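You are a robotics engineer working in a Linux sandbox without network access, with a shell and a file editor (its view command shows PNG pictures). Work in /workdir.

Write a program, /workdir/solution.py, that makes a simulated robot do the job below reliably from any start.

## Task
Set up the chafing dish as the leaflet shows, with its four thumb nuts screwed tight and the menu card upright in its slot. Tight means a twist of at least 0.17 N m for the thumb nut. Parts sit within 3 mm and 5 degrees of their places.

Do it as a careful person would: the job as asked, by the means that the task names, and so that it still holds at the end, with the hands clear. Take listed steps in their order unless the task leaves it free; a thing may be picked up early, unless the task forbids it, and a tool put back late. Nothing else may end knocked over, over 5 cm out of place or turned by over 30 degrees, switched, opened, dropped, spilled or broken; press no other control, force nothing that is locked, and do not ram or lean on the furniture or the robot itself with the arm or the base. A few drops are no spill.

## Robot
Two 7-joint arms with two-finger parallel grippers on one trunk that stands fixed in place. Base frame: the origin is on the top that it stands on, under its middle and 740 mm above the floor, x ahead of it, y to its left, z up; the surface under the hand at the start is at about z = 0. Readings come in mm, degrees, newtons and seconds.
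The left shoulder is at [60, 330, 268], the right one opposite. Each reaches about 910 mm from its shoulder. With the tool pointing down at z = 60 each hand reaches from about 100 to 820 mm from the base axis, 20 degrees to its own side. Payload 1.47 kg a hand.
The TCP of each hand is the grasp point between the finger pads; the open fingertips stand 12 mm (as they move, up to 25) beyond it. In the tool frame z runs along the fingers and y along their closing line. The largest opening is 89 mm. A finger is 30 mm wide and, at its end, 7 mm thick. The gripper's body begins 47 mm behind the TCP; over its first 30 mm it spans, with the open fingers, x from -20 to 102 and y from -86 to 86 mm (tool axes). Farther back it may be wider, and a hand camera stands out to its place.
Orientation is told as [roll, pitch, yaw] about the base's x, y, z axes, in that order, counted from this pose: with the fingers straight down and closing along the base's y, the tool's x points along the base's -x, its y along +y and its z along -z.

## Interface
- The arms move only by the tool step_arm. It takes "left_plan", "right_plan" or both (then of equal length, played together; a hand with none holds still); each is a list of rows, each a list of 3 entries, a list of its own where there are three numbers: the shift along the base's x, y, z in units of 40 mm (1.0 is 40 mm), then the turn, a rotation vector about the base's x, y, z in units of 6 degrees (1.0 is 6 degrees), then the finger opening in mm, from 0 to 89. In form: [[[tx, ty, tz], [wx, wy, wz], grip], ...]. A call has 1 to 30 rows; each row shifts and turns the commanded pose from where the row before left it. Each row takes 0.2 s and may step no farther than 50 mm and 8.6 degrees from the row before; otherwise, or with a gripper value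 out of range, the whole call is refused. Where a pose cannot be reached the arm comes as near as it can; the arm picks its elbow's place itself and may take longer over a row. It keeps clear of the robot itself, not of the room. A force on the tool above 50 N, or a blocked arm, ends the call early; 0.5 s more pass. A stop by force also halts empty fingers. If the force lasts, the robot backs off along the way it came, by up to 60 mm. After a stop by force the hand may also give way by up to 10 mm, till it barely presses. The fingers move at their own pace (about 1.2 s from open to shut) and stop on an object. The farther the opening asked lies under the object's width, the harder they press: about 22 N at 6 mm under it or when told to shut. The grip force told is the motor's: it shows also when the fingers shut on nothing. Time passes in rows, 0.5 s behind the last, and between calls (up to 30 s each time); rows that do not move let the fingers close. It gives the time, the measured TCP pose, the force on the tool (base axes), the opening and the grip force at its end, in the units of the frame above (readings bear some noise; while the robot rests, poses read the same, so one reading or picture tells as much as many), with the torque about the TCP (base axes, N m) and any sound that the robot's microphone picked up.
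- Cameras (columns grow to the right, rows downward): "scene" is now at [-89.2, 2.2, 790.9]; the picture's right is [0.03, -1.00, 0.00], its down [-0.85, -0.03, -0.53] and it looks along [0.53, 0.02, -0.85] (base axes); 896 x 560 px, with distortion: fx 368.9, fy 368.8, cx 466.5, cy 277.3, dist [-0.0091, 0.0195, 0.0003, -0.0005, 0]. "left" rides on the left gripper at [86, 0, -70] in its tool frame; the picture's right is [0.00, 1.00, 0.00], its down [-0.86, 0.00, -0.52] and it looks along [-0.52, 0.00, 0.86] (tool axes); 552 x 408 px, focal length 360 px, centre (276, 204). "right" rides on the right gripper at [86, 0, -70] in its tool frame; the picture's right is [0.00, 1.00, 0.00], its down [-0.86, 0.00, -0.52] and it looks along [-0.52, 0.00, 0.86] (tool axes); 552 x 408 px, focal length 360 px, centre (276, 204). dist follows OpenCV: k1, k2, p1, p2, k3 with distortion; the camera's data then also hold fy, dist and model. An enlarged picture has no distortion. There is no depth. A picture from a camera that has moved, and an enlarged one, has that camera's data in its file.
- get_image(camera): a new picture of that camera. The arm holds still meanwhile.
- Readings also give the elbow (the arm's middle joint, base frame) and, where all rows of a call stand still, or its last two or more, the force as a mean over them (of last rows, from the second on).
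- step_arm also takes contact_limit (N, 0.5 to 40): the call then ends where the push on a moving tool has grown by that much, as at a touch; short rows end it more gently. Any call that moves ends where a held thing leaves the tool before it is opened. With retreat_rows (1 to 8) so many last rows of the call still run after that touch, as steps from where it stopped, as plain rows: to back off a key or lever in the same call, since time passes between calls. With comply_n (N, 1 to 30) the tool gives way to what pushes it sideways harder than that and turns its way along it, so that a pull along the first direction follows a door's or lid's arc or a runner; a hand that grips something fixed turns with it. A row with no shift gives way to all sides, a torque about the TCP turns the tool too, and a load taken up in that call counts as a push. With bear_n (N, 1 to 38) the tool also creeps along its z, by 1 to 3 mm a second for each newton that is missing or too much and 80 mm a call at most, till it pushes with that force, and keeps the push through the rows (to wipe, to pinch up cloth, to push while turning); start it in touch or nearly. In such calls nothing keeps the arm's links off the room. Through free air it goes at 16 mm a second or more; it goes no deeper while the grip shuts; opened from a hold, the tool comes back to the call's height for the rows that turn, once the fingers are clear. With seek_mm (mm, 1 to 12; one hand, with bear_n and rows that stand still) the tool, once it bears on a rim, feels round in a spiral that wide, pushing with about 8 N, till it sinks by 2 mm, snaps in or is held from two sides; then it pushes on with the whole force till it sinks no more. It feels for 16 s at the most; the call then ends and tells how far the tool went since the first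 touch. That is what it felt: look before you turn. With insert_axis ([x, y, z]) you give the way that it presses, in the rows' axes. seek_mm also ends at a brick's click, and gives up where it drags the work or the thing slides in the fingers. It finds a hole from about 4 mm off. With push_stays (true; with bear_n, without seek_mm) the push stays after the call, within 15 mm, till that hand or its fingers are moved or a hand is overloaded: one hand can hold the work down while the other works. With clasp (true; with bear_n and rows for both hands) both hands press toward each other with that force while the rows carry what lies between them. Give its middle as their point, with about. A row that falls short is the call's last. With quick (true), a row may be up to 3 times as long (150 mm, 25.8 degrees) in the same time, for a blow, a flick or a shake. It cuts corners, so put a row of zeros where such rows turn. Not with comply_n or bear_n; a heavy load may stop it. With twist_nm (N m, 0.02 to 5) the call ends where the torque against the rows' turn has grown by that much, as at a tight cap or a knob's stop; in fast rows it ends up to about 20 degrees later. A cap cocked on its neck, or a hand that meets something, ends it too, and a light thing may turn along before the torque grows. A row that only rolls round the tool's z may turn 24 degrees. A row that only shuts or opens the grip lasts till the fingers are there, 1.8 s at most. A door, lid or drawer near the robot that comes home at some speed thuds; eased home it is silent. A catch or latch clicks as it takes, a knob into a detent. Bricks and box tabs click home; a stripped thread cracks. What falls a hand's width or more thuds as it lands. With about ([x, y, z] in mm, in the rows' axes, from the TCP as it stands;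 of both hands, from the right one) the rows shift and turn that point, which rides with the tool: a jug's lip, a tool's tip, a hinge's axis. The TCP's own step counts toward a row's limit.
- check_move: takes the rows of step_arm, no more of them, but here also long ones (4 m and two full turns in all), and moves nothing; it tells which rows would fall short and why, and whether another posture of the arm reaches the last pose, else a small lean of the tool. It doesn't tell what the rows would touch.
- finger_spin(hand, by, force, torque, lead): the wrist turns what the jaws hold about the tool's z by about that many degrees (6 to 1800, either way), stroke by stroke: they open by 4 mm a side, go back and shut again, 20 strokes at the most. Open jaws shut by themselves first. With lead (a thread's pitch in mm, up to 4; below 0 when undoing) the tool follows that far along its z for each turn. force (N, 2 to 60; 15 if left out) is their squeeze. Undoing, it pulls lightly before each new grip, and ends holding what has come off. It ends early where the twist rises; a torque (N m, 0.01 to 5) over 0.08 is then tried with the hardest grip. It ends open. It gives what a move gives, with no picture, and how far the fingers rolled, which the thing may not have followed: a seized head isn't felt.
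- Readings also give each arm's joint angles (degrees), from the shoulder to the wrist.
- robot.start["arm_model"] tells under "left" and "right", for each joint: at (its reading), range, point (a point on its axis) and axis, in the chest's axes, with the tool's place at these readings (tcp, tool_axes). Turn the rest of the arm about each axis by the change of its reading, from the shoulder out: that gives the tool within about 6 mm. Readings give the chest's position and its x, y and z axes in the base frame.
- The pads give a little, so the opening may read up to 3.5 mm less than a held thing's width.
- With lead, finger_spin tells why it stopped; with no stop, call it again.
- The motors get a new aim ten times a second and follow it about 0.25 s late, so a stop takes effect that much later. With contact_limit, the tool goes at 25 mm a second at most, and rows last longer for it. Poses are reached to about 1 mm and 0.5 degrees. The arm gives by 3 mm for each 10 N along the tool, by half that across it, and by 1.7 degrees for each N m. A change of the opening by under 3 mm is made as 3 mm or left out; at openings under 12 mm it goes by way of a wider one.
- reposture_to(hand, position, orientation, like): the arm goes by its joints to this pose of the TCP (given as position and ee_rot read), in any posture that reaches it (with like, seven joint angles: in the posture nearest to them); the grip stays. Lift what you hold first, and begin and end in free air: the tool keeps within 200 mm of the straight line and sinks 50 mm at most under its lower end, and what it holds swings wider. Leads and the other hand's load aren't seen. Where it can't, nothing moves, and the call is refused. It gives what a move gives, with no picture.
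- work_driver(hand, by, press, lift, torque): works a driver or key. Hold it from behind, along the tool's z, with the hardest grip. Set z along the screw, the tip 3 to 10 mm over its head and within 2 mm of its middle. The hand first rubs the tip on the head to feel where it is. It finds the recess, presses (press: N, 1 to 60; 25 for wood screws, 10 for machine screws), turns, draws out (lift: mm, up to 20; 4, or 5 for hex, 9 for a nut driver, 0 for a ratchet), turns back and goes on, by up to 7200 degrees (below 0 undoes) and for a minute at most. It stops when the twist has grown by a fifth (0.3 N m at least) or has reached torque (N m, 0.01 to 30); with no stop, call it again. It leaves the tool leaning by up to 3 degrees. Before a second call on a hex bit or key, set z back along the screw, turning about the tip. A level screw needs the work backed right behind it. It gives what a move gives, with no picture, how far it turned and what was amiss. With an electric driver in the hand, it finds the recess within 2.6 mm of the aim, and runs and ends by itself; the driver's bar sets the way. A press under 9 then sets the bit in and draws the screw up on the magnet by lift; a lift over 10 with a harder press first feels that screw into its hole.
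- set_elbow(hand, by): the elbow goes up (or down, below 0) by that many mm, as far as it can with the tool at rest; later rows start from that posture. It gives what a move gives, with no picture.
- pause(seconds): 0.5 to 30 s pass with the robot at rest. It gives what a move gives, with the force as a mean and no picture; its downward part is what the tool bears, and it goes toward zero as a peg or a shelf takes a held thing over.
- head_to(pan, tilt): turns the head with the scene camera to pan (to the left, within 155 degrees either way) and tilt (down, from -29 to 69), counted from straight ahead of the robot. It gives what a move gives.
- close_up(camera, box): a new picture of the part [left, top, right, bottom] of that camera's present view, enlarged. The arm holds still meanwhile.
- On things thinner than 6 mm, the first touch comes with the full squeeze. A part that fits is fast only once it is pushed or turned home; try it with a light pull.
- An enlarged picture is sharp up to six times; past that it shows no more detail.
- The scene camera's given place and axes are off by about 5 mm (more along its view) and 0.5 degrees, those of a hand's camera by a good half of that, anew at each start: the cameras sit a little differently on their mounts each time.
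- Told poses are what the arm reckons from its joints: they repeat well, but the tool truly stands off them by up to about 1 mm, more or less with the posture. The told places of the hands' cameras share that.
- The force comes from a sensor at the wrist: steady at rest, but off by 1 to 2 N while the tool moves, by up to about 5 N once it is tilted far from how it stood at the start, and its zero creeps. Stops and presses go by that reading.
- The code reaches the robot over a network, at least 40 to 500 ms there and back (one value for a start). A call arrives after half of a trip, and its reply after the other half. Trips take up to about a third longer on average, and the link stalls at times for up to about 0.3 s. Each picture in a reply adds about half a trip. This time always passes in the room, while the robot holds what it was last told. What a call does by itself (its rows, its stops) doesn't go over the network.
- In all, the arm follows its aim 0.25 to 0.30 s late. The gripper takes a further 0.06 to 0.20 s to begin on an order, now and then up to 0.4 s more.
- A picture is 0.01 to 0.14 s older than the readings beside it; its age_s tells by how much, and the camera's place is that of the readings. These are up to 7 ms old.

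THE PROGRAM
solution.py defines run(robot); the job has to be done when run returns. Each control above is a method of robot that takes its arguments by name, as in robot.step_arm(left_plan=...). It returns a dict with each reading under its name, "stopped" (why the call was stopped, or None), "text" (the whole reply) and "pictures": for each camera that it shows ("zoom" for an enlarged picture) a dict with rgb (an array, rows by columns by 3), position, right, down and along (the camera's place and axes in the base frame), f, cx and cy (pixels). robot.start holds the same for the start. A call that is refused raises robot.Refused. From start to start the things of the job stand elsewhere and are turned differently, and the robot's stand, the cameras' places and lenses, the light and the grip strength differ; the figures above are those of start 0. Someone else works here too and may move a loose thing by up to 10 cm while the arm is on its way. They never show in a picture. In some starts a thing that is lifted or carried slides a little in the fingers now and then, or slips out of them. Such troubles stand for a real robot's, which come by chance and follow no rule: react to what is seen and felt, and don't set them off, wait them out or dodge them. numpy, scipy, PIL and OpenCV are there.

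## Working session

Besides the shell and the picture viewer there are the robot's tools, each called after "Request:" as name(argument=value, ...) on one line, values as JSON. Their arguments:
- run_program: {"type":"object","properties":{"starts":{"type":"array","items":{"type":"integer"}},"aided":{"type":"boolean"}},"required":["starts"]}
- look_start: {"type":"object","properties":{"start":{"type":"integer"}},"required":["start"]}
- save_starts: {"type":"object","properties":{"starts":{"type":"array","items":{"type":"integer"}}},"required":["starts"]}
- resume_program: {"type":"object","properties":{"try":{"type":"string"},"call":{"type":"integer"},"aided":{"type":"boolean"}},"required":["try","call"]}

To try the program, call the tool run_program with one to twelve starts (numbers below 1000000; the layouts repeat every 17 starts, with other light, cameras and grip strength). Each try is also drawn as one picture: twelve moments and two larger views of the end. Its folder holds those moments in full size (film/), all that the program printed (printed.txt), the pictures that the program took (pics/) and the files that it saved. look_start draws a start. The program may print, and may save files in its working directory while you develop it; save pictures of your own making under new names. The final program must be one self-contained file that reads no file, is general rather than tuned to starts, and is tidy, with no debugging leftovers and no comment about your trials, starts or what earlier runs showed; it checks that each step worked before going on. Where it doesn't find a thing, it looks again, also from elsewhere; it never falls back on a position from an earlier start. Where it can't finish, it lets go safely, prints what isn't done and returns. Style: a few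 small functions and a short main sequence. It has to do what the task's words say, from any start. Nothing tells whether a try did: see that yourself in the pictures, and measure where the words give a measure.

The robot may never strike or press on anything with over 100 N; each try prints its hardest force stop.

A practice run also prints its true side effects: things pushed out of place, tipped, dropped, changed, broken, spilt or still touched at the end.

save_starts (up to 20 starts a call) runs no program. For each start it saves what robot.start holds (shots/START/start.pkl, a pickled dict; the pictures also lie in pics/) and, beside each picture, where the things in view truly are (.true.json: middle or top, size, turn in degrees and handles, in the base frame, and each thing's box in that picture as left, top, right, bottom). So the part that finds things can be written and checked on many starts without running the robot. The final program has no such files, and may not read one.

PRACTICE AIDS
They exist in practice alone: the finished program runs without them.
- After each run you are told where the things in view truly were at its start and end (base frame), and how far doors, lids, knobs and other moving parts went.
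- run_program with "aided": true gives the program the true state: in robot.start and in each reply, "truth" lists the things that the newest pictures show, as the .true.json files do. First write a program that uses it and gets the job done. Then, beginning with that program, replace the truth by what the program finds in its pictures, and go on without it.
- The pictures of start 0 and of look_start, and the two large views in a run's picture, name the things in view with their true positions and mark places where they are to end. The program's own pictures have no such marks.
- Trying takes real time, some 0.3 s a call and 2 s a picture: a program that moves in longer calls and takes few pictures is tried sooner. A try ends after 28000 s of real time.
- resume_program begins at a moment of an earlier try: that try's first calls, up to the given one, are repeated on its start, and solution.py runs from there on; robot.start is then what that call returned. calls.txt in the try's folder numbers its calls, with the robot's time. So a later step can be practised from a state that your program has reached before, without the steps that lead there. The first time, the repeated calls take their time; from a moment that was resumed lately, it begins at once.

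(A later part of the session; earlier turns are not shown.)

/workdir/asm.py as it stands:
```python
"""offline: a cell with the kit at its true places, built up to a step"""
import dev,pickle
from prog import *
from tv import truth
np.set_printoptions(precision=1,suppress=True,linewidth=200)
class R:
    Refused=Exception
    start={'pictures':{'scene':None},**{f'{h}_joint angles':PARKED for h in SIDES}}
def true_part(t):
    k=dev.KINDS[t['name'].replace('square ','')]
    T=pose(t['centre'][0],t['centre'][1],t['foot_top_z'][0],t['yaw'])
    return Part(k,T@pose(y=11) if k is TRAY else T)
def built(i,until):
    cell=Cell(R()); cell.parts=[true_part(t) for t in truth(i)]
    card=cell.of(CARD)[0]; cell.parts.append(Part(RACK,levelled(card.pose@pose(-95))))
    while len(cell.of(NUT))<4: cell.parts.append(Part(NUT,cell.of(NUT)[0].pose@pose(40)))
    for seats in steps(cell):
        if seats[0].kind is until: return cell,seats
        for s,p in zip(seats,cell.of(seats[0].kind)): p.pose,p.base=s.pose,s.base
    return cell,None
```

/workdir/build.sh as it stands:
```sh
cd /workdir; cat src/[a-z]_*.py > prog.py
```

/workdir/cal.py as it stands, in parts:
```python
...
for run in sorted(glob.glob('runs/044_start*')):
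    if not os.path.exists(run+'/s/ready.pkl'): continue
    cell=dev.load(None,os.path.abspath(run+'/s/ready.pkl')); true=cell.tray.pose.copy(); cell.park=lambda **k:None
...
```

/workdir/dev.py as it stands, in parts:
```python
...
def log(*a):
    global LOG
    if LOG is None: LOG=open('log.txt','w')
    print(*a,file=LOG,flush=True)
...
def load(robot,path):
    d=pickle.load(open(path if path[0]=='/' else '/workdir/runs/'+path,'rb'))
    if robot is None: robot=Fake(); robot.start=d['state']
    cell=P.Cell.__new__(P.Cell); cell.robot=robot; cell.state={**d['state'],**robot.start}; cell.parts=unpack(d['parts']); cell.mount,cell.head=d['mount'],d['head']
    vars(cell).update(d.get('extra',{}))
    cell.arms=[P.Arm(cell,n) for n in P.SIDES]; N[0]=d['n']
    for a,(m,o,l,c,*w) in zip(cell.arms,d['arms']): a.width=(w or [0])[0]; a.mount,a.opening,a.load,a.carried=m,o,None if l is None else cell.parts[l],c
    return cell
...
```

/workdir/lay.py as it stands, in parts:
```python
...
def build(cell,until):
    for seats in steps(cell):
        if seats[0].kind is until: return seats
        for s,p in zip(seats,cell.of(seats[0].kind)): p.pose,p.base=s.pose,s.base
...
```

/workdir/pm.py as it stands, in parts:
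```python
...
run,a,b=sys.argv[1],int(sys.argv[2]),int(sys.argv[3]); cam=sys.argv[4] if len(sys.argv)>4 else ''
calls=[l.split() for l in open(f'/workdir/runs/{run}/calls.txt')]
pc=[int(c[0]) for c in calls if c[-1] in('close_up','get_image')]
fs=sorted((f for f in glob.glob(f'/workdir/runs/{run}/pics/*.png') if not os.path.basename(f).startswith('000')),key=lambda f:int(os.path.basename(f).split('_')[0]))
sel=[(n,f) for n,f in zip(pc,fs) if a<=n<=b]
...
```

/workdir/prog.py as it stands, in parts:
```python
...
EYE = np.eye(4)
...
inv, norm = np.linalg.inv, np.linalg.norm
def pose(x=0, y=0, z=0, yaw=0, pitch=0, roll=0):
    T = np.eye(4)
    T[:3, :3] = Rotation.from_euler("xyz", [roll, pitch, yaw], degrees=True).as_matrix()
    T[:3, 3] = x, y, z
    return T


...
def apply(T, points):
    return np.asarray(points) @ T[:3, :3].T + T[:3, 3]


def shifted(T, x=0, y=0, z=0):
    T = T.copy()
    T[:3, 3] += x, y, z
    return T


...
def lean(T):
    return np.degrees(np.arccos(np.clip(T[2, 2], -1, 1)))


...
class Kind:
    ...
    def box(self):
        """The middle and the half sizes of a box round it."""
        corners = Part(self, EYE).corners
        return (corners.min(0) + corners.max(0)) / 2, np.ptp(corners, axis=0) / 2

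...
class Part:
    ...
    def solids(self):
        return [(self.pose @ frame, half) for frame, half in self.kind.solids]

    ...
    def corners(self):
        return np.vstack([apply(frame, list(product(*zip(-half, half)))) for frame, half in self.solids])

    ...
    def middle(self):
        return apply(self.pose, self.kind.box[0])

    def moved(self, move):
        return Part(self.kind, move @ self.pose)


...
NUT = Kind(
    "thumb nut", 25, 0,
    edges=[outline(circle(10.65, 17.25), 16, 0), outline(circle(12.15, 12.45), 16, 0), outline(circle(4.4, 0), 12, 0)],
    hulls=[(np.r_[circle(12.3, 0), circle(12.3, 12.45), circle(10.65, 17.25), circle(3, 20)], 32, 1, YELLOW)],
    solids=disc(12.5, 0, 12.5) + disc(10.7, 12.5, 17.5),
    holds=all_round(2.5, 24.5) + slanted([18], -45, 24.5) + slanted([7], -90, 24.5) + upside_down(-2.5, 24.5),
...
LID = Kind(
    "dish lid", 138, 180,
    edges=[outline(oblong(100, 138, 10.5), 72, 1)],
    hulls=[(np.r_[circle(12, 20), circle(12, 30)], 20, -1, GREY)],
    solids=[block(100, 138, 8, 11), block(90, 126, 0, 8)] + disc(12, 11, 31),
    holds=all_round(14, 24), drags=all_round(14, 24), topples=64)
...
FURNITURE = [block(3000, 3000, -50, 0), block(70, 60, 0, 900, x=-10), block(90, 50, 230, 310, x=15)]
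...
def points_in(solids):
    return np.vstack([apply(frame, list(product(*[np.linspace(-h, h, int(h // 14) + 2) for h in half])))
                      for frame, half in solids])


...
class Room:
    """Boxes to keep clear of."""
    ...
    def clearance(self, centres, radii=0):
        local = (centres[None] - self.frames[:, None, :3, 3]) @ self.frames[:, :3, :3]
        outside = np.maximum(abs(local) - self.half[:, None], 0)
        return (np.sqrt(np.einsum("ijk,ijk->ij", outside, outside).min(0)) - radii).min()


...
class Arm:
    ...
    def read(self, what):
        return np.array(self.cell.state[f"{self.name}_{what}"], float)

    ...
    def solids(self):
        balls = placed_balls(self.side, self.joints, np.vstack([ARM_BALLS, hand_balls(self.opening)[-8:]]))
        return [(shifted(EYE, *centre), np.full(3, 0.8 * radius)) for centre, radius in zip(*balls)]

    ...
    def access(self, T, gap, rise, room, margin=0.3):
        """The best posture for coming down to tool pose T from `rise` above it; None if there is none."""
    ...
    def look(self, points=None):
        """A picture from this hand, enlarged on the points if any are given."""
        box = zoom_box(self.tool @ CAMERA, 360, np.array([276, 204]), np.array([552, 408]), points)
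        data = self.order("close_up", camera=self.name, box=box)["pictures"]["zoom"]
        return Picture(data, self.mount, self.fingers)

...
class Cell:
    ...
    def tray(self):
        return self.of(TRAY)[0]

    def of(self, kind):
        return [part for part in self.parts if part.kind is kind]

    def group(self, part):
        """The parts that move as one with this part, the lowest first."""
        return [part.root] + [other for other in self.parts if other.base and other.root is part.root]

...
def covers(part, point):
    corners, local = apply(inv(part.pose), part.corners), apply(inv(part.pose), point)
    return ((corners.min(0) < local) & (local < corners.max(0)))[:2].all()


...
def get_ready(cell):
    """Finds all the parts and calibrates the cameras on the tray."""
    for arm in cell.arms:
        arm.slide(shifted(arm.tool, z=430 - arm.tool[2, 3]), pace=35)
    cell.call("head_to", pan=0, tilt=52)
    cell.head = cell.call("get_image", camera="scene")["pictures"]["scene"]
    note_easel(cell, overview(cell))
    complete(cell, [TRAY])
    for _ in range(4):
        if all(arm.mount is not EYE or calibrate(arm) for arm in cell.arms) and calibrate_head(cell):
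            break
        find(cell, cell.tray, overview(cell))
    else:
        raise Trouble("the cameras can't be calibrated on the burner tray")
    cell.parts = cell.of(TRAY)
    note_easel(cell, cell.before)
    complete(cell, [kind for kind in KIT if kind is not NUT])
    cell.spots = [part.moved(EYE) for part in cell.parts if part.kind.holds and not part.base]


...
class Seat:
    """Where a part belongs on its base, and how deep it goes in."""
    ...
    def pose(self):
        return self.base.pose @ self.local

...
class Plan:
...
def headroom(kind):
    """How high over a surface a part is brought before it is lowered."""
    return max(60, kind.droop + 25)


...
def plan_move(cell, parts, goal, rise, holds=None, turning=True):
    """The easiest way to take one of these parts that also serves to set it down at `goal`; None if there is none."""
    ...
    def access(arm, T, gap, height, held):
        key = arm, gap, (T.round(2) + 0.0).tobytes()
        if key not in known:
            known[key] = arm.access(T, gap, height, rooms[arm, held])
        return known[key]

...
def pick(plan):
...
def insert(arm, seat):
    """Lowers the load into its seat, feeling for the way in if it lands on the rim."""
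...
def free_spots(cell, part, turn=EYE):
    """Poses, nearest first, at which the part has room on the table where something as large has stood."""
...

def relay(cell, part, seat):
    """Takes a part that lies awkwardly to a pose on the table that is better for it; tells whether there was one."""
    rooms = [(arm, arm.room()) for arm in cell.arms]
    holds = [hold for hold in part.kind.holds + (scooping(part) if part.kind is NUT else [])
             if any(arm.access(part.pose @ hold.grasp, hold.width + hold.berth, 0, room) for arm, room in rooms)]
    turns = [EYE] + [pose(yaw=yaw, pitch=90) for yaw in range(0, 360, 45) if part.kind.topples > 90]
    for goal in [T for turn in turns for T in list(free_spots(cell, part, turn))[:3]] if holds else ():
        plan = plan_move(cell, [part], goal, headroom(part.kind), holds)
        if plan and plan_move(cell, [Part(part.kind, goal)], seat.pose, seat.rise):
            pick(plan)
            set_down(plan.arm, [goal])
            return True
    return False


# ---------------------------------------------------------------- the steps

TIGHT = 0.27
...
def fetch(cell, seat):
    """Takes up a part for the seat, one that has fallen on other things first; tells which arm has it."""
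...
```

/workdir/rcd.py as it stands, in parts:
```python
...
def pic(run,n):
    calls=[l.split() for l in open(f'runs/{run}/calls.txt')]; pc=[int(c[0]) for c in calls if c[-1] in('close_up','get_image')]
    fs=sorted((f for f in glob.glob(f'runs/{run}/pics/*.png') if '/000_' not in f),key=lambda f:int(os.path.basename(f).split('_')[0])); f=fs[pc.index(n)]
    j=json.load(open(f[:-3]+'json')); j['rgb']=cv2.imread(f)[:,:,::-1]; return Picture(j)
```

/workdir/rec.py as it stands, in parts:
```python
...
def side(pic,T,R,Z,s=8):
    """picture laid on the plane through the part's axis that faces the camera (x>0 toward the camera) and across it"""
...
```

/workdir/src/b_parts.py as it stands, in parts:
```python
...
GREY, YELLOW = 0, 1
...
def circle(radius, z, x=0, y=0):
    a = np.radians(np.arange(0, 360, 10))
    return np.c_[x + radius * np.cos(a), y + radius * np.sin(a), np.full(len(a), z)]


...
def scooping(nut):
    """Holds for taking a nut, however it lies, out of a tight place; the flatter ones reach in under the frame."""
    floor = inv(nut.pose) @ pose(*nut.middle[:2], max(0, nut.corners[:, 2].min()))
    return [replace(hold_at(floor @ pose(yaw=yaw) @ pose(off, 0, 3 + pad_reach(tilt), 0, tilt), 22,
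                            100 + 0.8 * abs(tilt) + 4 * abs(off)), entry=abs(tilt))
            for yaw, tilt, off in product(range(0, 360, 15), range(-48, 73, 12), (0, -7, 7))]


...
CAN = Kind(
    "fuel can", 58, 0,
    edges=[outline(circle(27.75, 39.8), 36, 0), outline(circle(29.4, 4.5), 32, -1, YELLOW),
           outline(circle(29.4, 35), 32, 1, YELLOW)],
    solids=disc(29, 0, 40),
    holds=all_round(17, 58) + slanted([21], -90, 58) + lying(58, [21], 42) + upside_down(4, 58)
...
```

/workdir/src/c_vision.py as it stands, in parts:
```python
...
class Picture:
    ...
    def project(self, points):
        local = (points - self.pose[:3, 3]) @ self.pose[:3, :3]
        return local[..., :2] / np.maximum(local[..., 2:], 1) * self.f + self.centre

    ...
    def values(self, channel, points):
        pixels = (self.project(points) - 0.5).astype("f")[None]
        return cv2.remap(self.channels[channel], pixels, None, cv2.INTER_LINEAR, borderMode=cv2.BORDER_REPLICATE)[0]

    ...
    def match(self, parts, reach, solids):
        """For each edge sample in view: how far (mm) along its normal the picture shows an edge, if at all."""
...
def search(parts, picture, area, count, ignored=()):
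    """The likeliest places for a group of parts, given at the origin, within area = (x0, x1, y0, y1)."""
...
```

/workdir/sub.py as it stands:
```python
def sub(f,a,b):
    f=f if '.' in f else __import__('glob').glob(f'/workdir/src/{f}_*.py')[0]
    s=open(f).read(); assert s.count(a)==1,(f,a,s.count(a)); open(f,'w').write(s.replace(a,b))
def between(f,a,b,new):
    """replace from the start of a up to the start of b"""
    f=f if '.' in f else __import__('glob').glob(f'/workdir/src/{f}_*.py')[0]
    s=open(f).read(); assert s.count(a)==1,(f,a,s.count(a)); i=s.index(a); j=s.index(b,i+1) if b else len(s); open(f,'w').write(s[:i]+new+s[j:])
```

View /workdir/runs/045_start230/film.png

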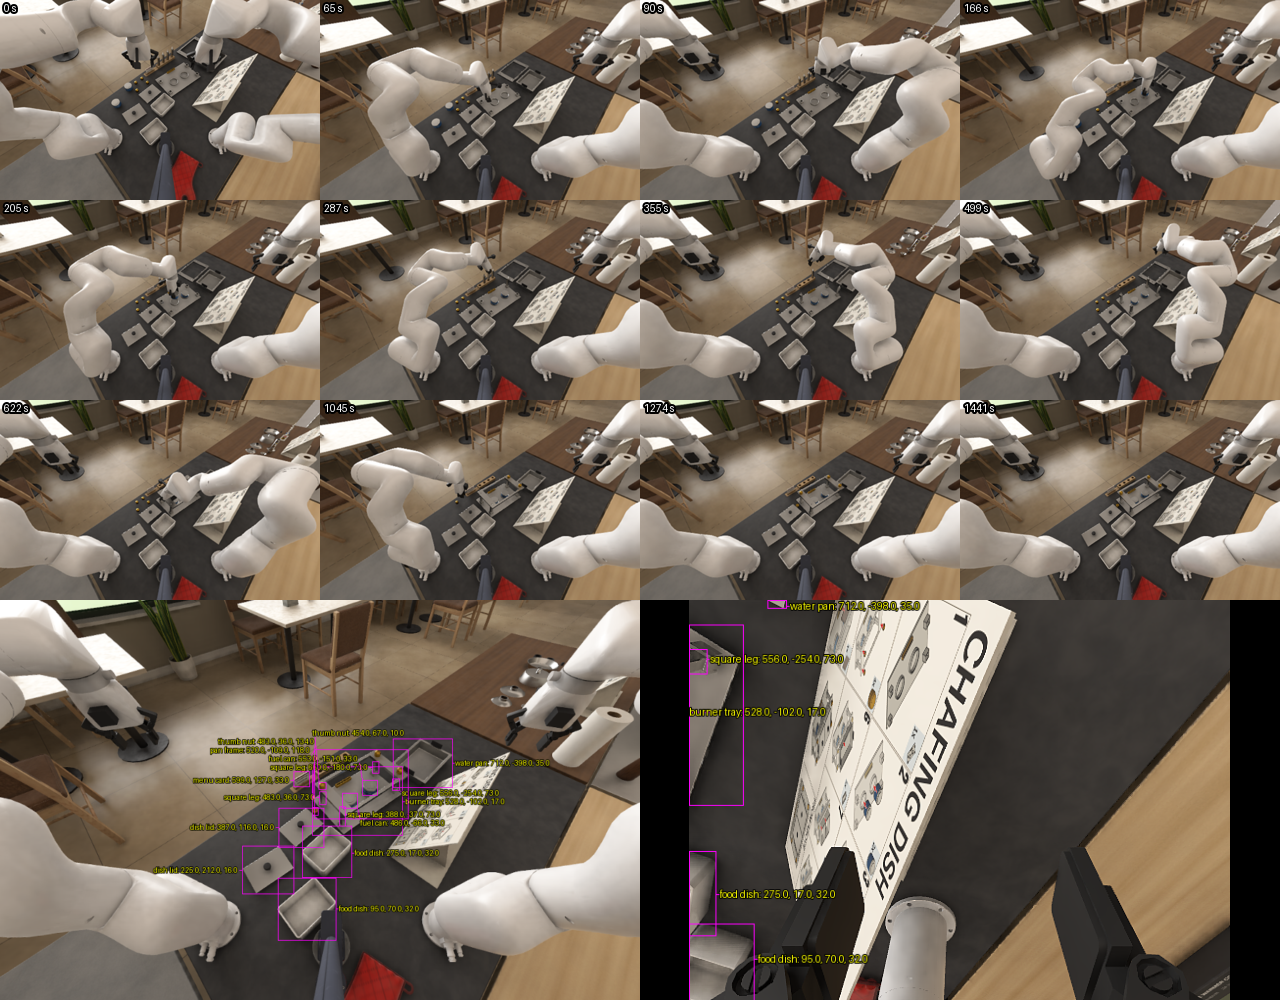

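```bash
cd /workdir; cat lay.py | head -40; cat mc2.py; for r in 230 231 232 234; do echo $r; awk '{printf "%s:%s ", $1, substr($4,1,3)}' runs/045_start$r/calls.txt | grep -o '[0-9]*:fin' | tr '\n' ' '; echo; done; ls runs/045_start232/pics | tail -3
```

```text
"""offline: every layout's parts at their true places, with the easel as seen"""
import dev,pickle,os
from prog import *
from tv import truth
from asm import R,true_part
def make(i):
    cell=Cell(R()); cell.parts=[true_part(t) for t in truth(i)]
    d=pickle.load(open(f'shots/{i}/start.pkl','rb'))['pictures']['scene']
    K=np.array([[d['f'],0,d['cx']],[0,d.get('fy',d['f']),d['cy']],[0,0,1]]); K2=K.copy(); K2[1,1]=d['f']
    d=dict(d,rgb=cv2.undistort(d['rgb'],K,np.array(d.get('dist',[0,0,0,0.])),None,K2))
    pic=Picture(d); dev.SAVE[0]=False
    T=dev._detect(cell,[Part(TRAY,EYE)],pic,around(cell.tray.pose[:3,3],60),but=cell.parts)
    off=(cell.tray.pose-T[0])[:3,3] if T else np.zeros(3)
    EASEL=EASELS[i in(14,15)]; E=dev._detect(cell,[Part(EASEL,EYE)],pic,(100,700,-600,300),but=cell.parts)
    card=cell.of(CARD)[0]; cell.parts.append(Part(RACK,levelled(card.pose@pose(-95))))
    for p in cell.of(LEG)+[card]: p.base=cell.parts[-1]
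    if E: cell.parts.append(Part(EASEL,shifted(E[0],*off)))
    print(i,off.round(),dev.fmt(cell.parts[-1].pose) if E else None,len(cell.of(NUT)),flush=True)
    return dev.pack(cell.parts)
def load(i,until=None):
    cell=Cell(R()); cell.parts=dev.unpack(pickle.load(open('layouts.pkl','rb'))[i])
    for a in cell.arms:
        T=link_frames(a.side,PARKED)[TOOL]
        cell.state.update({f'{a.name}_position':T[:3,3],f'{a.name}_ee_rot':Rotation.from_matrix((T@DOWN)[:3,:3]).as_euler('xyz',degrees=True),f'{a.name}_finger_gap':88})
    cell.spots=[p.moved(EYE) for p in cell.parts if p.kind.holds and not p.base]
    return cell
def build(cell,until):
    for seats in steps(cell):
        if seats[0].kind is until: return seats
        for s,p in zip(seats,cell.of(seats[0].kind)): p.pose,p.base=s.pose,s.base
if __name__=='__main__':
    from multiprocessing import Pool
    pickle.dump(Pool(2).map(make,range(17)),open('layouts.pkl','wb'))
"""Monte Carlo of fetch() on fallen small parts, with ideal moves"""
import warnings; warnings.simplefilter('ignore')
from mc import *
dev.log=lambda *a:None
def one(a,V=0):
    cell,part,seats=case(*a); did=[]; t=time.process_time(); where=apply(inv(cell.tray.pose),part.middle).round().astype(int).tolist(),round(lean(part.pose))
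    def drag(plan,goal): did.append('rake'); V and print('rake',apply(inv(cell.tray.pose),goal[:3,3]).round(),dev.fmt(goal@plan.hold.grasp@DOWN)); part.pose=goal; part.pose=shifted(goal,z=-part.corners[:,2].min()+12*covers(cell.tray,part.middle)+2*(lean(goal)>170)+.4)
    def set_down(arm,goals): did.append('relay'); part.pose=goals[0]
    P.drag=drag; P.set_down=set_down; P.pick=P.review=P.complete=lambda *a:None
    try: P.fetch(cell,Seat(NUT,seats[0].base,seats[0].local@pose(z=6),3,2) if part.kind is NUT else seats[0]); ok=True
    except Trouble: ok=False
    return ok,' '.join(did),where,round(time.process_time()-t)
if __name__=='__main__':
    from multiprocessing import Pool
    from collections import Counter
    for name in sys.argv[2:]:
        R=Pool(2).map(one,[(n,name) for n in range(int(sys.argv[1]))],1)
        print(name,Counter(r[:2] for r in R).most_common(),'time',max(r[3] for r in R),[(n,*r[2]) for n,r in enumerate(R) if not r[0]],flush=True)
230
387:fin 390:fin 417:fin 420:fin 423:fin 453:fin 456:fin 
231
359:fin 362:fin 396:fin 399:fin 402:fin 431:fin 434:fin 437:fin 
232
380:fin 383:fin 386:fin 455:fin 458:fin 461:fin 511:fin 514:fin 517:fin 
234
334:fin 337:fin 340:fin 369:fin 372:fin 375:fin 502:fin 505:fin 508:fin 548:fin 551:fin 
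667_zoom.png
669_zoom.json
669_zoom.png
```

```bash
cd /workdir; cat mc.py | head -40; cat > pp.py <<'E'
"""pp.py RUN A B: list calls with camera; pp.py RUN m n1 n2..: montage of a pure run's pictures"""
import sys,glob,os,json,cv2,numpy as np
run=sys.argv[1]; calls=[l.split() for l in open(f'runs/{run}/calls.txt')]; pc=[int(c[0]) for c in calls if c[-1] in('close_up','get_image')]
fs=sorted((f for f in glob.glob(f'runs/{run}/pics/*.png') if '/000_' not in f),key=lambda f:int(os.path.basename(f).split('_')[0])); F=dict(zip(pc,fs))
if sys.argv[2]=='m':
    ims=[]; h=int(os.environ.get('H',340))
    for a in sys.argv[3:]:
        im=cv2.imread(F[int(a)]); im=cv2.resize(im,(im.shape[1]*h//im.shape[0],h),interpolation=cv2.INTER_AREA); cv2.putText(im,a,(4,16),0,.6,(0,255,255),2); ims.append(im)
    n=int(os.environ.get('N',3)); rows=[np.hstack(ims[i:i+n]) for i in range(0,len(ims),n)]; w=max(r.shape[1] for r in rows)
    cv2.imwrite('v/a.png',np.vstack([np.pad(r,((0,0),(0,w-r.shape[1]),(0,0))) for r in rows]))
else:
    print(*[f"{c[0]}{'H' if json.load(open(F[int(c[0])][:-3]+'json'))['position'][2]>700 else 'P'}" if int(c[0]) in F else c[-1][0] for c in calls if int(sys.argv[2])<=int(c[0])<=int(sys.argv[3])])
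E
python pp.py 045_start232 386 621; python pp.py 045_start231 437 490; python pp.py 045_start230 456 500
```

```text
"""Monte Carlo: can a fallen small part be taken?"""
import dev,lay,sys,time
import prog as P
from prog import *
def sample(cell,part,seats,rng):
    kind=part.kind; room=Room(FURNITURE[1:]+cell.solids(but=[part])); a=part.middle[:2]; b=seats[rng.integers(len(seats))].pose[:2,3]
    while True:
        p=a+(b-a)*rng.random()+rng.normal(0,15,2); tilt=90 if kind is LEG else rng.choice([0,90,180],p=[.3,.55,.15]); yaw=rng.uniform(0,360)
        q=Part(kind,pose(*p,0,yaw,tilt)@pose(*-kind.box[0])); q.pose=shifted(q.pose,z=-q.corners[:,2].min()+12*covers(cell.tray,np.r_[p,0])+2*(tilt==180)+.4*(tilt==90))
        free=lambda q:room.clearance(points_in(q.solids)+[0,0,.5])>.2
        if free(q): break
    if tilt==90 and kind is not LEG:
        for _ in range(int(rng.exponential(50))):
            n=q.moved(pose(*q.pose[:3,1]))
            if not free(n) or covers(cell.tray,n.middle)!=covers(cell.tray,q.middle): break
            q=n
    part.pose,part.base=q.pose,None; return part
def can(cell,part,holds):
    rooms=[(arm,arm.room(but=[part])) for arm in cell.arms]
    return any(arm.access(part.pose@h.grasp,h.width+(part.kind.berth if h.width else 0),RISE,room) for h in holds for arm,room in rooms)
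def case(n,name):
    rng=np.random.default_rng(n); cell=lay.load([0,1,3,4,5,6,7,8,9,10,11,12,13,16][n%14]); kind=dev.KINDS[name]
    seats=sorted(lay.build(cell,kind),key=lambda s:-norm(s.pose[:2,3])); k=rng.integers(len(seats)); parts=list(rng.permutation(cell.of(kind)))
    for p,s in zip(parts[1:],seats[:k]): p.pose,p.base=s.pose,s.base
    for p in parts[1+k:]: cell.parts.remove(p); cell.parts.append(Part(Kind('x',1,0,[],kind.solids),p.pose))
    return cell,sample(cell,parts[0],seats[k:k+1],rng),seats[k:]
def one(a):
    cell,part,seats=case(*a); kind=part.kind; r=[can(cell,part,kind.holds)]
    up=inv(part.pose)@pose(*part.middle[:2],part.corners[:,2].min(),heading(part.pose[:3,2]))
    top=np.ptp(part.corners[:,2]); more=lambda hs:[Hold(up@h.grasp,h.width,0) for h in hs]
    r.append(r[-1] or kind is not LEG and 60<lean(part.pose)<120 and can(cell,part,more(both_ways(0,0,2,90,20 if kind is NUT else 42))))
    b=kind.berth; kind.berth=7; r.append(r[-1] or can(cell,part,kind.holds)); kind.berth=b
    r.append(r[-1] or can(cell,part,more(all_round(top,0,30))))
    r.append(r[-1] or can(cell,part,more([hold_at(pose(0,0,top+pad_reach(t),y,t),0,0) for t in(-60,60,-70,70) for y in range(0,360,15)])))
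    return r,apply(inv(cell.tray.pose),part.middle).round().astype(int).tolist(),round(lean(part.pose))
if __name__=='__main__':
    from multiprocessing import Pool
    for name in sys.argv[2:]:
        R=Pool(2).map(one,[(n,name) for n in range(int(sys.argv[1]))])
        print(name,'holds/+ends/+narrow/+rake/+flat rake',np.mean([r[0] for r in R],0),[(n,sum(r[0]),*r[1:]) for n,r in enumerate(R) if not r[0][0]][:24])
f s s s 390P 391P r s 394H r s 397P s 399P s s 402P s r s r s 408H 409H r r 412P r 414P r r 417P r s 420H 421H r s 424P s 426P s s 429P s r r r 434P 435P s 437P 438P s s s s s s s s r s r s 451P s 453P s f s s f s s f s s s 465P 466P r s 469H 470H 471H r r 474P r 476P r r 479P r s 482H r r 485P r 487P r r 490P r s r s 495P s 497P s s 500P s r r 504P 505P s 507P 508P s s f s s f s s f s s s 521P 522P r s 525H r s 528P r s 531H 532H r r 535P r 537P r r 540P r s 543H r 545P r 547P 548P r s r s 553P s 555P s 557P s s 560P s s s r s 566H 567H r 569P r r r 573P r 575P r s 578H 579H r 581P r r 584P r 586P r s 589H 590H r 592P r r 595P r 597P r s 600H 601H r 603P r r 606P r 608P r s 611H 612H r 614P r r 617P r 619P r s
f s s s 441P 442P r s 445H r s 448P s 450P s s 453P s r r s r s 460H 461H r r 464P r r r 468P r s 471H r 473P r 475P r 477P r 479P r 481P r 483P r 485P r 487P r 489P r
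f s s s 460P 461P r s 464H r s 467P s 469P s s 472P s r s r s 478H 479H r r 482P r r r r 487P r s 490H 491H 492H r r 495P r r r r 500P
```

```bash
cd /workdir; H=280 python pp.py 045_start232 m 548 557 560 612 614 617; cp v/a.png v/b.png; H=280 python pp.py 045_start230 m 479 482 487; python - <<'E'
import cv2,numpy as np
a,b=cv2.imread('v/a.png'),cv2.imread('v/b.png'); w=max(a.shape[1],b.shape[1])
cv2.imwrite('v/a.png',np.vstack([np.pad(r,((0,0),(0,w-r.shape[1]),(0,0))) for r in (b,a)]))
E
```

```text
(no output)
```

View /workdir/v/a.png

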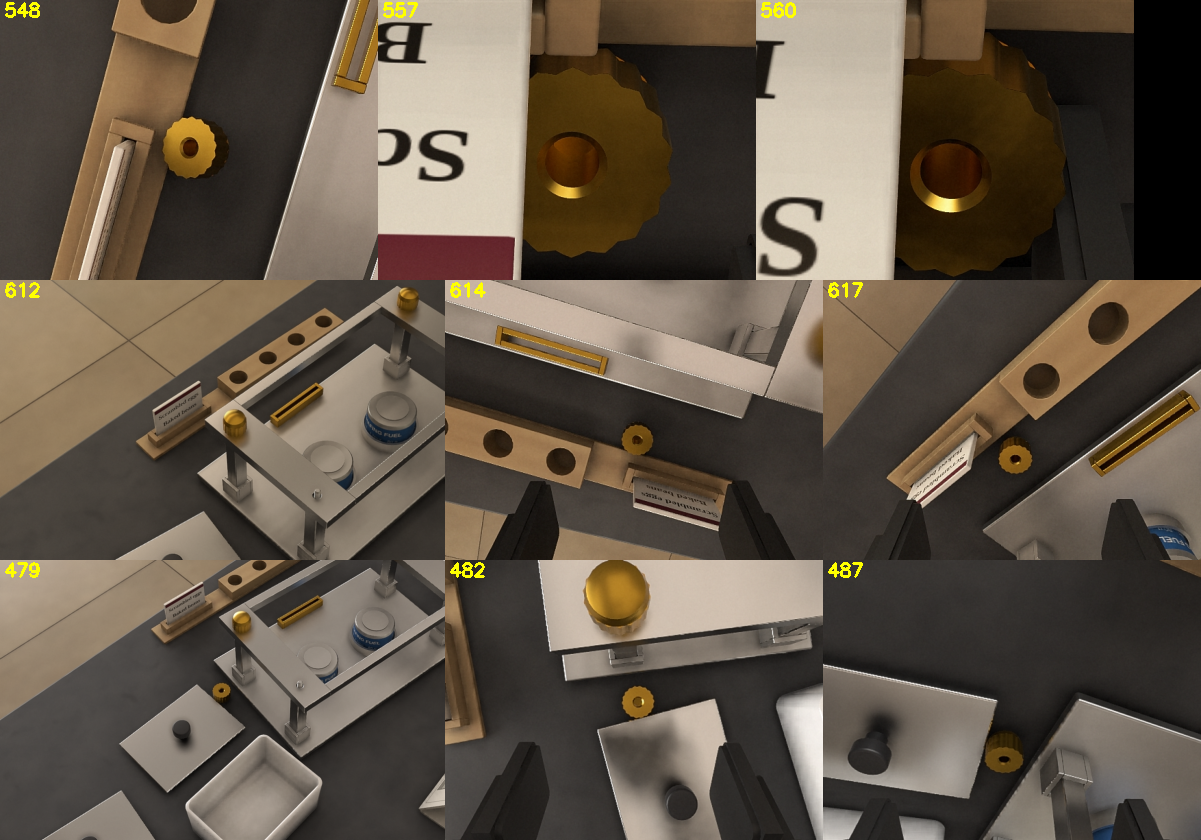

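```bash
cd /workdir; for r in runs/02*_start* runs/03*_start* runs/04[0-4]_start*; do f=$r/log.txt; [ -f $f ] || continue; python - $f <<'E'
import sys,re,numpy as np
L=open(sys.argv[1]).read().split('\n'); tray=None
for i,l in enumerate(L):
    m=re.search(r'fit burner tray \d+ OK \S+ \S+ \((\S+) (\S+) \S+\|\S+ \S+ (\S+)\)',l)
    if m: tray=list(map(float,m.groups()))
    if 'PRINT' in l and 'thumb nut has slipped' in l and tray:
        def loc(p):
            a=np.radians(tray[2]); d=np.array(p[:2])-tray[:2]; return [round(d@[np.cos(a),np.sin(a)]),round(d@[-np.sin(a),np.cos(a)]),round(p[2])]
        plan=[x for x in L[:i] if 'PLAN thumb' in x][-1]; tilt=re.search(r'\|\S+ (\S+)',plan).group(1)
        pos=[x for x in L[:i] if re.match(r'\s+t\d',x)]; hand=loc(eval(re.search(r'\[.*?\]',pos[-1]).group()))
        fits=[x for x in L[:i] if 'fit thumb' in x]; src=loc(list(map(float,re.search(r'\((\S+) (\S+) (\S+)\|',fits[-1]).groups())))
        mk=[x for x in L[i:i+400] if 'MAKE thumb' in x and ' q' in x][:1]; end=''
        if mk: end=loc(list(map(float,re.findall(r'\[(.*?)\]',mk[0])[1].split()))),re.search(r'lean\d+',mk[0]).group()
        nxt=[x for x in L[i:] if 'DONE' in x or 'FAILED' in x][:1]
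        print(sys.argv[1][5:-8],'tilt',tilt,'from',src,'hand',hand,'end',end,nxt and nxt[0][3:9])
E
done
```

```text
034_start143 tilt 0.0 from [130, -161, 0] hand [130, -162, 63] end ([117, -174, 13], 'lean106') DONE t
036_start157 tilt 0.0 from [252, -232, 0] hand [168, -26, 240] end ([168, 90, 13], 'lean87') FAILED
039_start177 tilt 0.0 from [105, -141, 2] hand [115, -141, 126] end ([25, -42, 23], 'lean163') FAILED
040_start193 tilt 12.0 from [260, -150, 0] hand [260, -148, 64] end ([277, -129, 13], 'lean178') DONE t
040_start196 tilt 0.0 from [216, -126, 0] hand [216, -126, 62] end ([270, -97, 13], 'lean94') DONE t
040_start198 tilt 24.0 from [104, -122, 8] hand [101, -135, 71] end ([-1, 217, 12], 'lean176') DONE t
043_start211 tilt 53.0 from [410, -175, 15] hand [392, -193, 67] end ([408, -177, 15], 'lean86') DONE t
043_start211 tilt 53.0 from [155, -193, 24] hand [151, -203, 112] end ([81, -136, 13], 'lean88') FAILED
043_start211 tilt -53.0 from [137, -152, 14] hand [137, -160, 63] end ([146, -204, 16], 'lean116') DONE t
```

```bash
cd /workdir; cat > mc3.py <<'E'
"""Monte Carlo of fetch() on fallen nuts, with ideal moves: mc3.py N | mc3.py - n n n"""
import warnings; warnings.simplefilter('ignore')
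import dev,lay,sys,time
import prog as P
from prog import *
dev.log=lambda *a:None
def sample(cell,part,seat,rng):
    room=Room(FURNITURE[1:]+cell.solids(but=[part])); a=part.middle[:2]; b=seat.pose[:2,3]; early=rng.random()<.45
    while True:
        p=a+rng.normal(0,35,2) if early else a+(b-a)*rng.random()**1.5*.8+rng.normal(0,55,2); tilt=rng.choice([0,90,180],p=[.1,.5,.4]); yaw=rng.uniform(0,360)
        q=Part(NUT,pose(*p,0,yaw,tilt)@pose(*-NUT.box[0])); q.pose=shifted(q.pose,z=-q.corners[:,2].min()+12*covers(cell.tray,np.r_[p,0])+2*(tilt==180)+.4*(tilt==90))
        free=lambda q:room.clearance(points_in(q.solids)+[0,0,.5])>.2 and not any(covers(o,q.middle) for o in cell.of(LID))
        if free(q): break
    if tilt==90:
        for _ in range(int(rng.exponential(40))):
            n=q.moved(pose(*q.pose[:3,1]))
            if not free(n) or covers(cell.tray,n.middle)!=covers(cell.tray,q.middle): break
            q=n
    part.pose,part.base=q.pose,None; return part
def case(n):
    rng=np.random.default_rng(n); cell=lay.load([0,1,3,4,5,6,7,8,9,10,11,12,13,16][n%14])
    seats=sorted(lay.build(cell,NUT),key=lambda s:-norm(s.pose[:2,3])); k=rng.integers(4); parts=list(rng.permutation(cell.of(NUT)))
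    for p,s in zip(parts[1:],seats[:k]): p.pose,p.base=s.pose,s.base
    for p in parts[1+k:]: cell.parts.remove(p); cell.parts.append(Part(Kind('x',1,0,[],NUT.solids),p.pose))
    return cell,sample(cell,parts[0],seats[k],rng),seats[k]
def one(n):
    cell,part,seat=case(n); did=[]; t=time.process_time(); where=apply(inv(cell.tray.pose),part.middle)[:2].round().astype(int).tolist()+[round(lean(part.pose))]
    def drag(plan,goal): did.append('drag'); plan.part.pose=goal
    def set_down(arm,goals): did.append('relay'); part.pose=goals[0]
    P.drag=drag; P.set_down=set_down; P.pick=P.review=P.complete=P.overlook=lambda *a:None; P.refit=lambda *a,**k:True
    try: P.fetch(cell,Seat(NUT,seat.base,seat.local@pose(z=6),3,2)); ok=True
    except Trouble: ok=False
    return ok,' '.join(did),where,round(time.process_time()-t)
if __name__=='__main__':
    from multiprocessing import Pool
    from collections import Counter
    ns=range(int(sys.argv[1])) if sys.argv[1]!='-' else list(map(int,sys.argv[2:])); R=Pool(2).map(one,ns,1)
    print(Counter(r[:2] for r in R).most_common(),'time',max(r[3] for r in R)); print(*[f'{n}:{r[2]}'.replace(' ','') for n,r in zip(ns,R) if not r[0]]); print(*[n for n,r in zip(ns,R) if not r[0]])
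E
export OMP_NUM_THREADS=1; time python mc3.py 112
```

```text
Still running in the background as job /tmp/bash_jobs.1000/98fa8c776001 (pid 17297).
```

```bash
cat /tmp/bash_jobs.1000/98fa8c776001/std*
```

```text
real	14m8.198s
user	27m43.467s
sys	0m0.409s
[((True, 'relay'), 55), ((True, ''), 39), ((False, ''), 18)] time 90
4:[214,-133,180] 7:[181,-14,180] 26:[296,-227,180] 29:[195,-119,180] 33:[97,20,90] 45:[124,-94,180] 46:[229,-230,180] 47:[-43,-73,180] 53:[168,-128,180] 60:[209,-280,180] 61:[133,-87,180] 68:[179,-131,180] 69:[104,-158,180] 71:[102,-19,0] 82:[247,-128,180] 96:[-93,21,180] 107:[-53,-43,90] 110:[263,-189,180]
4 7 26 29 33 45 46 47 53 60 61 68 69 71 82 96 107 110
```

```bash
cd /workdir; cat > /tmp/e.py <<'E'
from sub import *
between('g','def relay(cell, part, seat):','','''def relay(cell, part, seat):
    """Takes a part that lies awkwardly to a free spot, turned as well as can be; tells whether there was a way."""
    rooms = [(arm, arm.room()) for arm in cell.arms]
    holds = [hold for hold in part.kind.holds + (scooping(part) if part.kind is NUT else [])
             if any(arm.access(part.pose @ hold.grasp, hold.width + hold.berth, 0, room) for arm, room in rooms)]
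    turns = [EYE] + [pose(yaw=yaw, pitch=90) for yaw in range(0, 360, 45) if part.kind.topples > 90]
    turns += [pose(pitch=180)] * int(lean(part.pose) > 135)
    for goal in [T for turn in turns for T in list(free_spots(cell, part, turn))[:3]] if holds else ():
        plan = plan_move(cell, [part], goal, headroom(part.kind), holds)
        if plan and leads_on(cell, Part(part.kind, goal), seat):
            pick(plan)
            set_down(plan.arm, [goal])
            return True
    return False


''')
sub('g','def relay(cell, part, seat):','''def leads_on(cell, part, seat):
    """Whether the part can be brought to its seat; if it is upside down, whether it can be laid on its side."""
    if lean(part.pose) < 135:
        return bool(plan_move(cell, [part], seat.pose, seat.rise))
    goals = [next(free_spots(cell, part, pose(yaw=yaw, pitch=90)), None) for yaw in range(0, 360, 45)]
    return sum(T is not None and bool(plan_move(cell, [part], T, headroom(part.kind))) for T in goals) > 1


def relay(cell, part, seat):''')
E
PYTHONPATH=. python /tmp/e.py; sh build.sh; export OMP_NUM_THREADS=1; time python mc3.py - 4 7 26 29 33 45 46 47 53 60 61 68 69 71 82 96 107 110
```

```text
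Still running in the background as job /tmp/bash_jobs.1000/fd1f4d83f4da (pid 17424).
```

```bash
cd /workdir; cat /tmp/bash_jobs.1000/fd1f4d83f4da/std*; kill -- -$(cat /tmp/bash_jobs.1000/fd1f4d83f4da/pid); export OMP_NUM_THREADS=1; cat > /tmp/t.py <<'E'
import sys; sys.path.insert(0,'/workdir')
from mc3 import *
t0=time.time(); dev.log=lambda *a:print(round(time.time()-t0),*[str(x)[:46] for x in a if not isinstance(x,np.ndarray)],flush=True)
print(one(int(sys.argv[1])))
E
(timeout 100 python /tmp/t.py 4 > /tmp/a.txt & timeout 100 python /tmp/t.py 26 > /tmp/b.txt; wait); awk 'NR%4==1' /tmp/a.txt | head -30; tail -3 /tmp/a.txt /tmp/b.txt
```

```text
real	20m4.449s
user	37m35.680s
sys	0m0.494s
[((False, 'relay relay relay relay'), 7), ((True, 'relay relay'), 7), ((False, ''), 4)] time 365
4:[214,-133,180] 26:[296,-227,180] 33:[97,20,90] 46:[229,-230,180] 60:[209,-280,180] 68:[179,-131,180] 71:[102,-19,0] 82:[247,-128,180] 96:[-93,21,180] 107:[-53,-43,90] 110:[263,-189,180]
4 26 33 46 60 68 71 82 96 107 110
0 == NO PLAN thumb nut (469.6 248.7 130.0|0.0 0.0 91.0) 0.2
5 == NO PLAN thumb nut (766.7 311.3 11.9|-88.0 90.0 0.0) 0.9
9 == NO PLAN thumb nut (786.5 364.1 11.9|-138.0 90.0 0.0) 0.9
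12 == NO PLAN thumb nut (759.7 448.2 11.9|-175.0 90.0 0.0) 0.9
16 == NO PLAN thumb nut (767.3 328.7 11.9|92.0 90.0 0.0) 0.9
20 == NO PLAN thumb nut (773.5 375.9 11.9|42.0 90.0 0.0) 0.9
23 == NO PLAN thumb nut (742.3 449.8 11.9|5.0 90.0 0.0) 0.9
27 == PLAN thumb nut left 133 (-4.0 -0.5 -14.4|180.0 -24.0 -173.2) 1.2
29 == NO PLAN thumb nut (773.4 326.0 11.9|137.0 90.0 0.0) 0.4
31 == PLAN thumb nut left 121 (-8.9 15.5 -8.5|180.0 -53.0 120.0) 0.5
47 == NO PLAN thumb nut (751.0 449.0 0.0|0.0 0.0 85.0) 3.9
55 == NO PLAN thumb nut (469.6 248.7 130.0|0.0 0.0 91.0) 0.3
71 == NO PLAN thumb nut (775.7 319.7 11.9|-178.0 90.0 0.0) 3.8
87 == NO PLAN thumb nut (785.9 376.5 11.9|132.0 90.0 0.0) 4.1bash: kill: (-17424) - No such process
tail: option used in invalid context -- 3
```

```bash
cd /workdir; cat > /tmp/t.py <<'E'
import sys; sys.path.insert(0,'/workdir')
from rcd import *
ims=[]
for run in ['044_start212','044_start213','044_start217','044_start222','043_start209','044_start218']:
    cell=dev.load(None,os.path.abspath('runs/'+run+'/s/ready.pkl')); pic=cell.before; im=pic.args[0]['rgb'][:,:,::-1].copy(); room=Room(FURNITURE[1:]+cell.solids(but=cell.of(CAN)))
    for x,y in product(range(200,501,50),range(-200,451,50)):
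        pts=np.vstack([circle(r,0,x,y) for r in range(10,71,10)]); c=room.clearance(np.array([[x,y,20.]]))
        g=np.log(pic.values(GREY,pts)+15); u,v=pic.project(np.array([x,y,0.])).astype(int)
        if c>70: cv2.putText(im,'%d'%(100*np.ptp(np.percentile(g,[1,99]))),(u-10,v+5),0,.5,(0,255,255),1)
    ims.append(cv2.resize(im,(672,420),interpolation=cv2.INTER_AREA))
cv2.imwrite('v/a.png',np.vstack([np.hstack(ims[i:i+2]) for i in(0,2,4)]))
E
python /tmp/t.py
```

```text
(no output)
```

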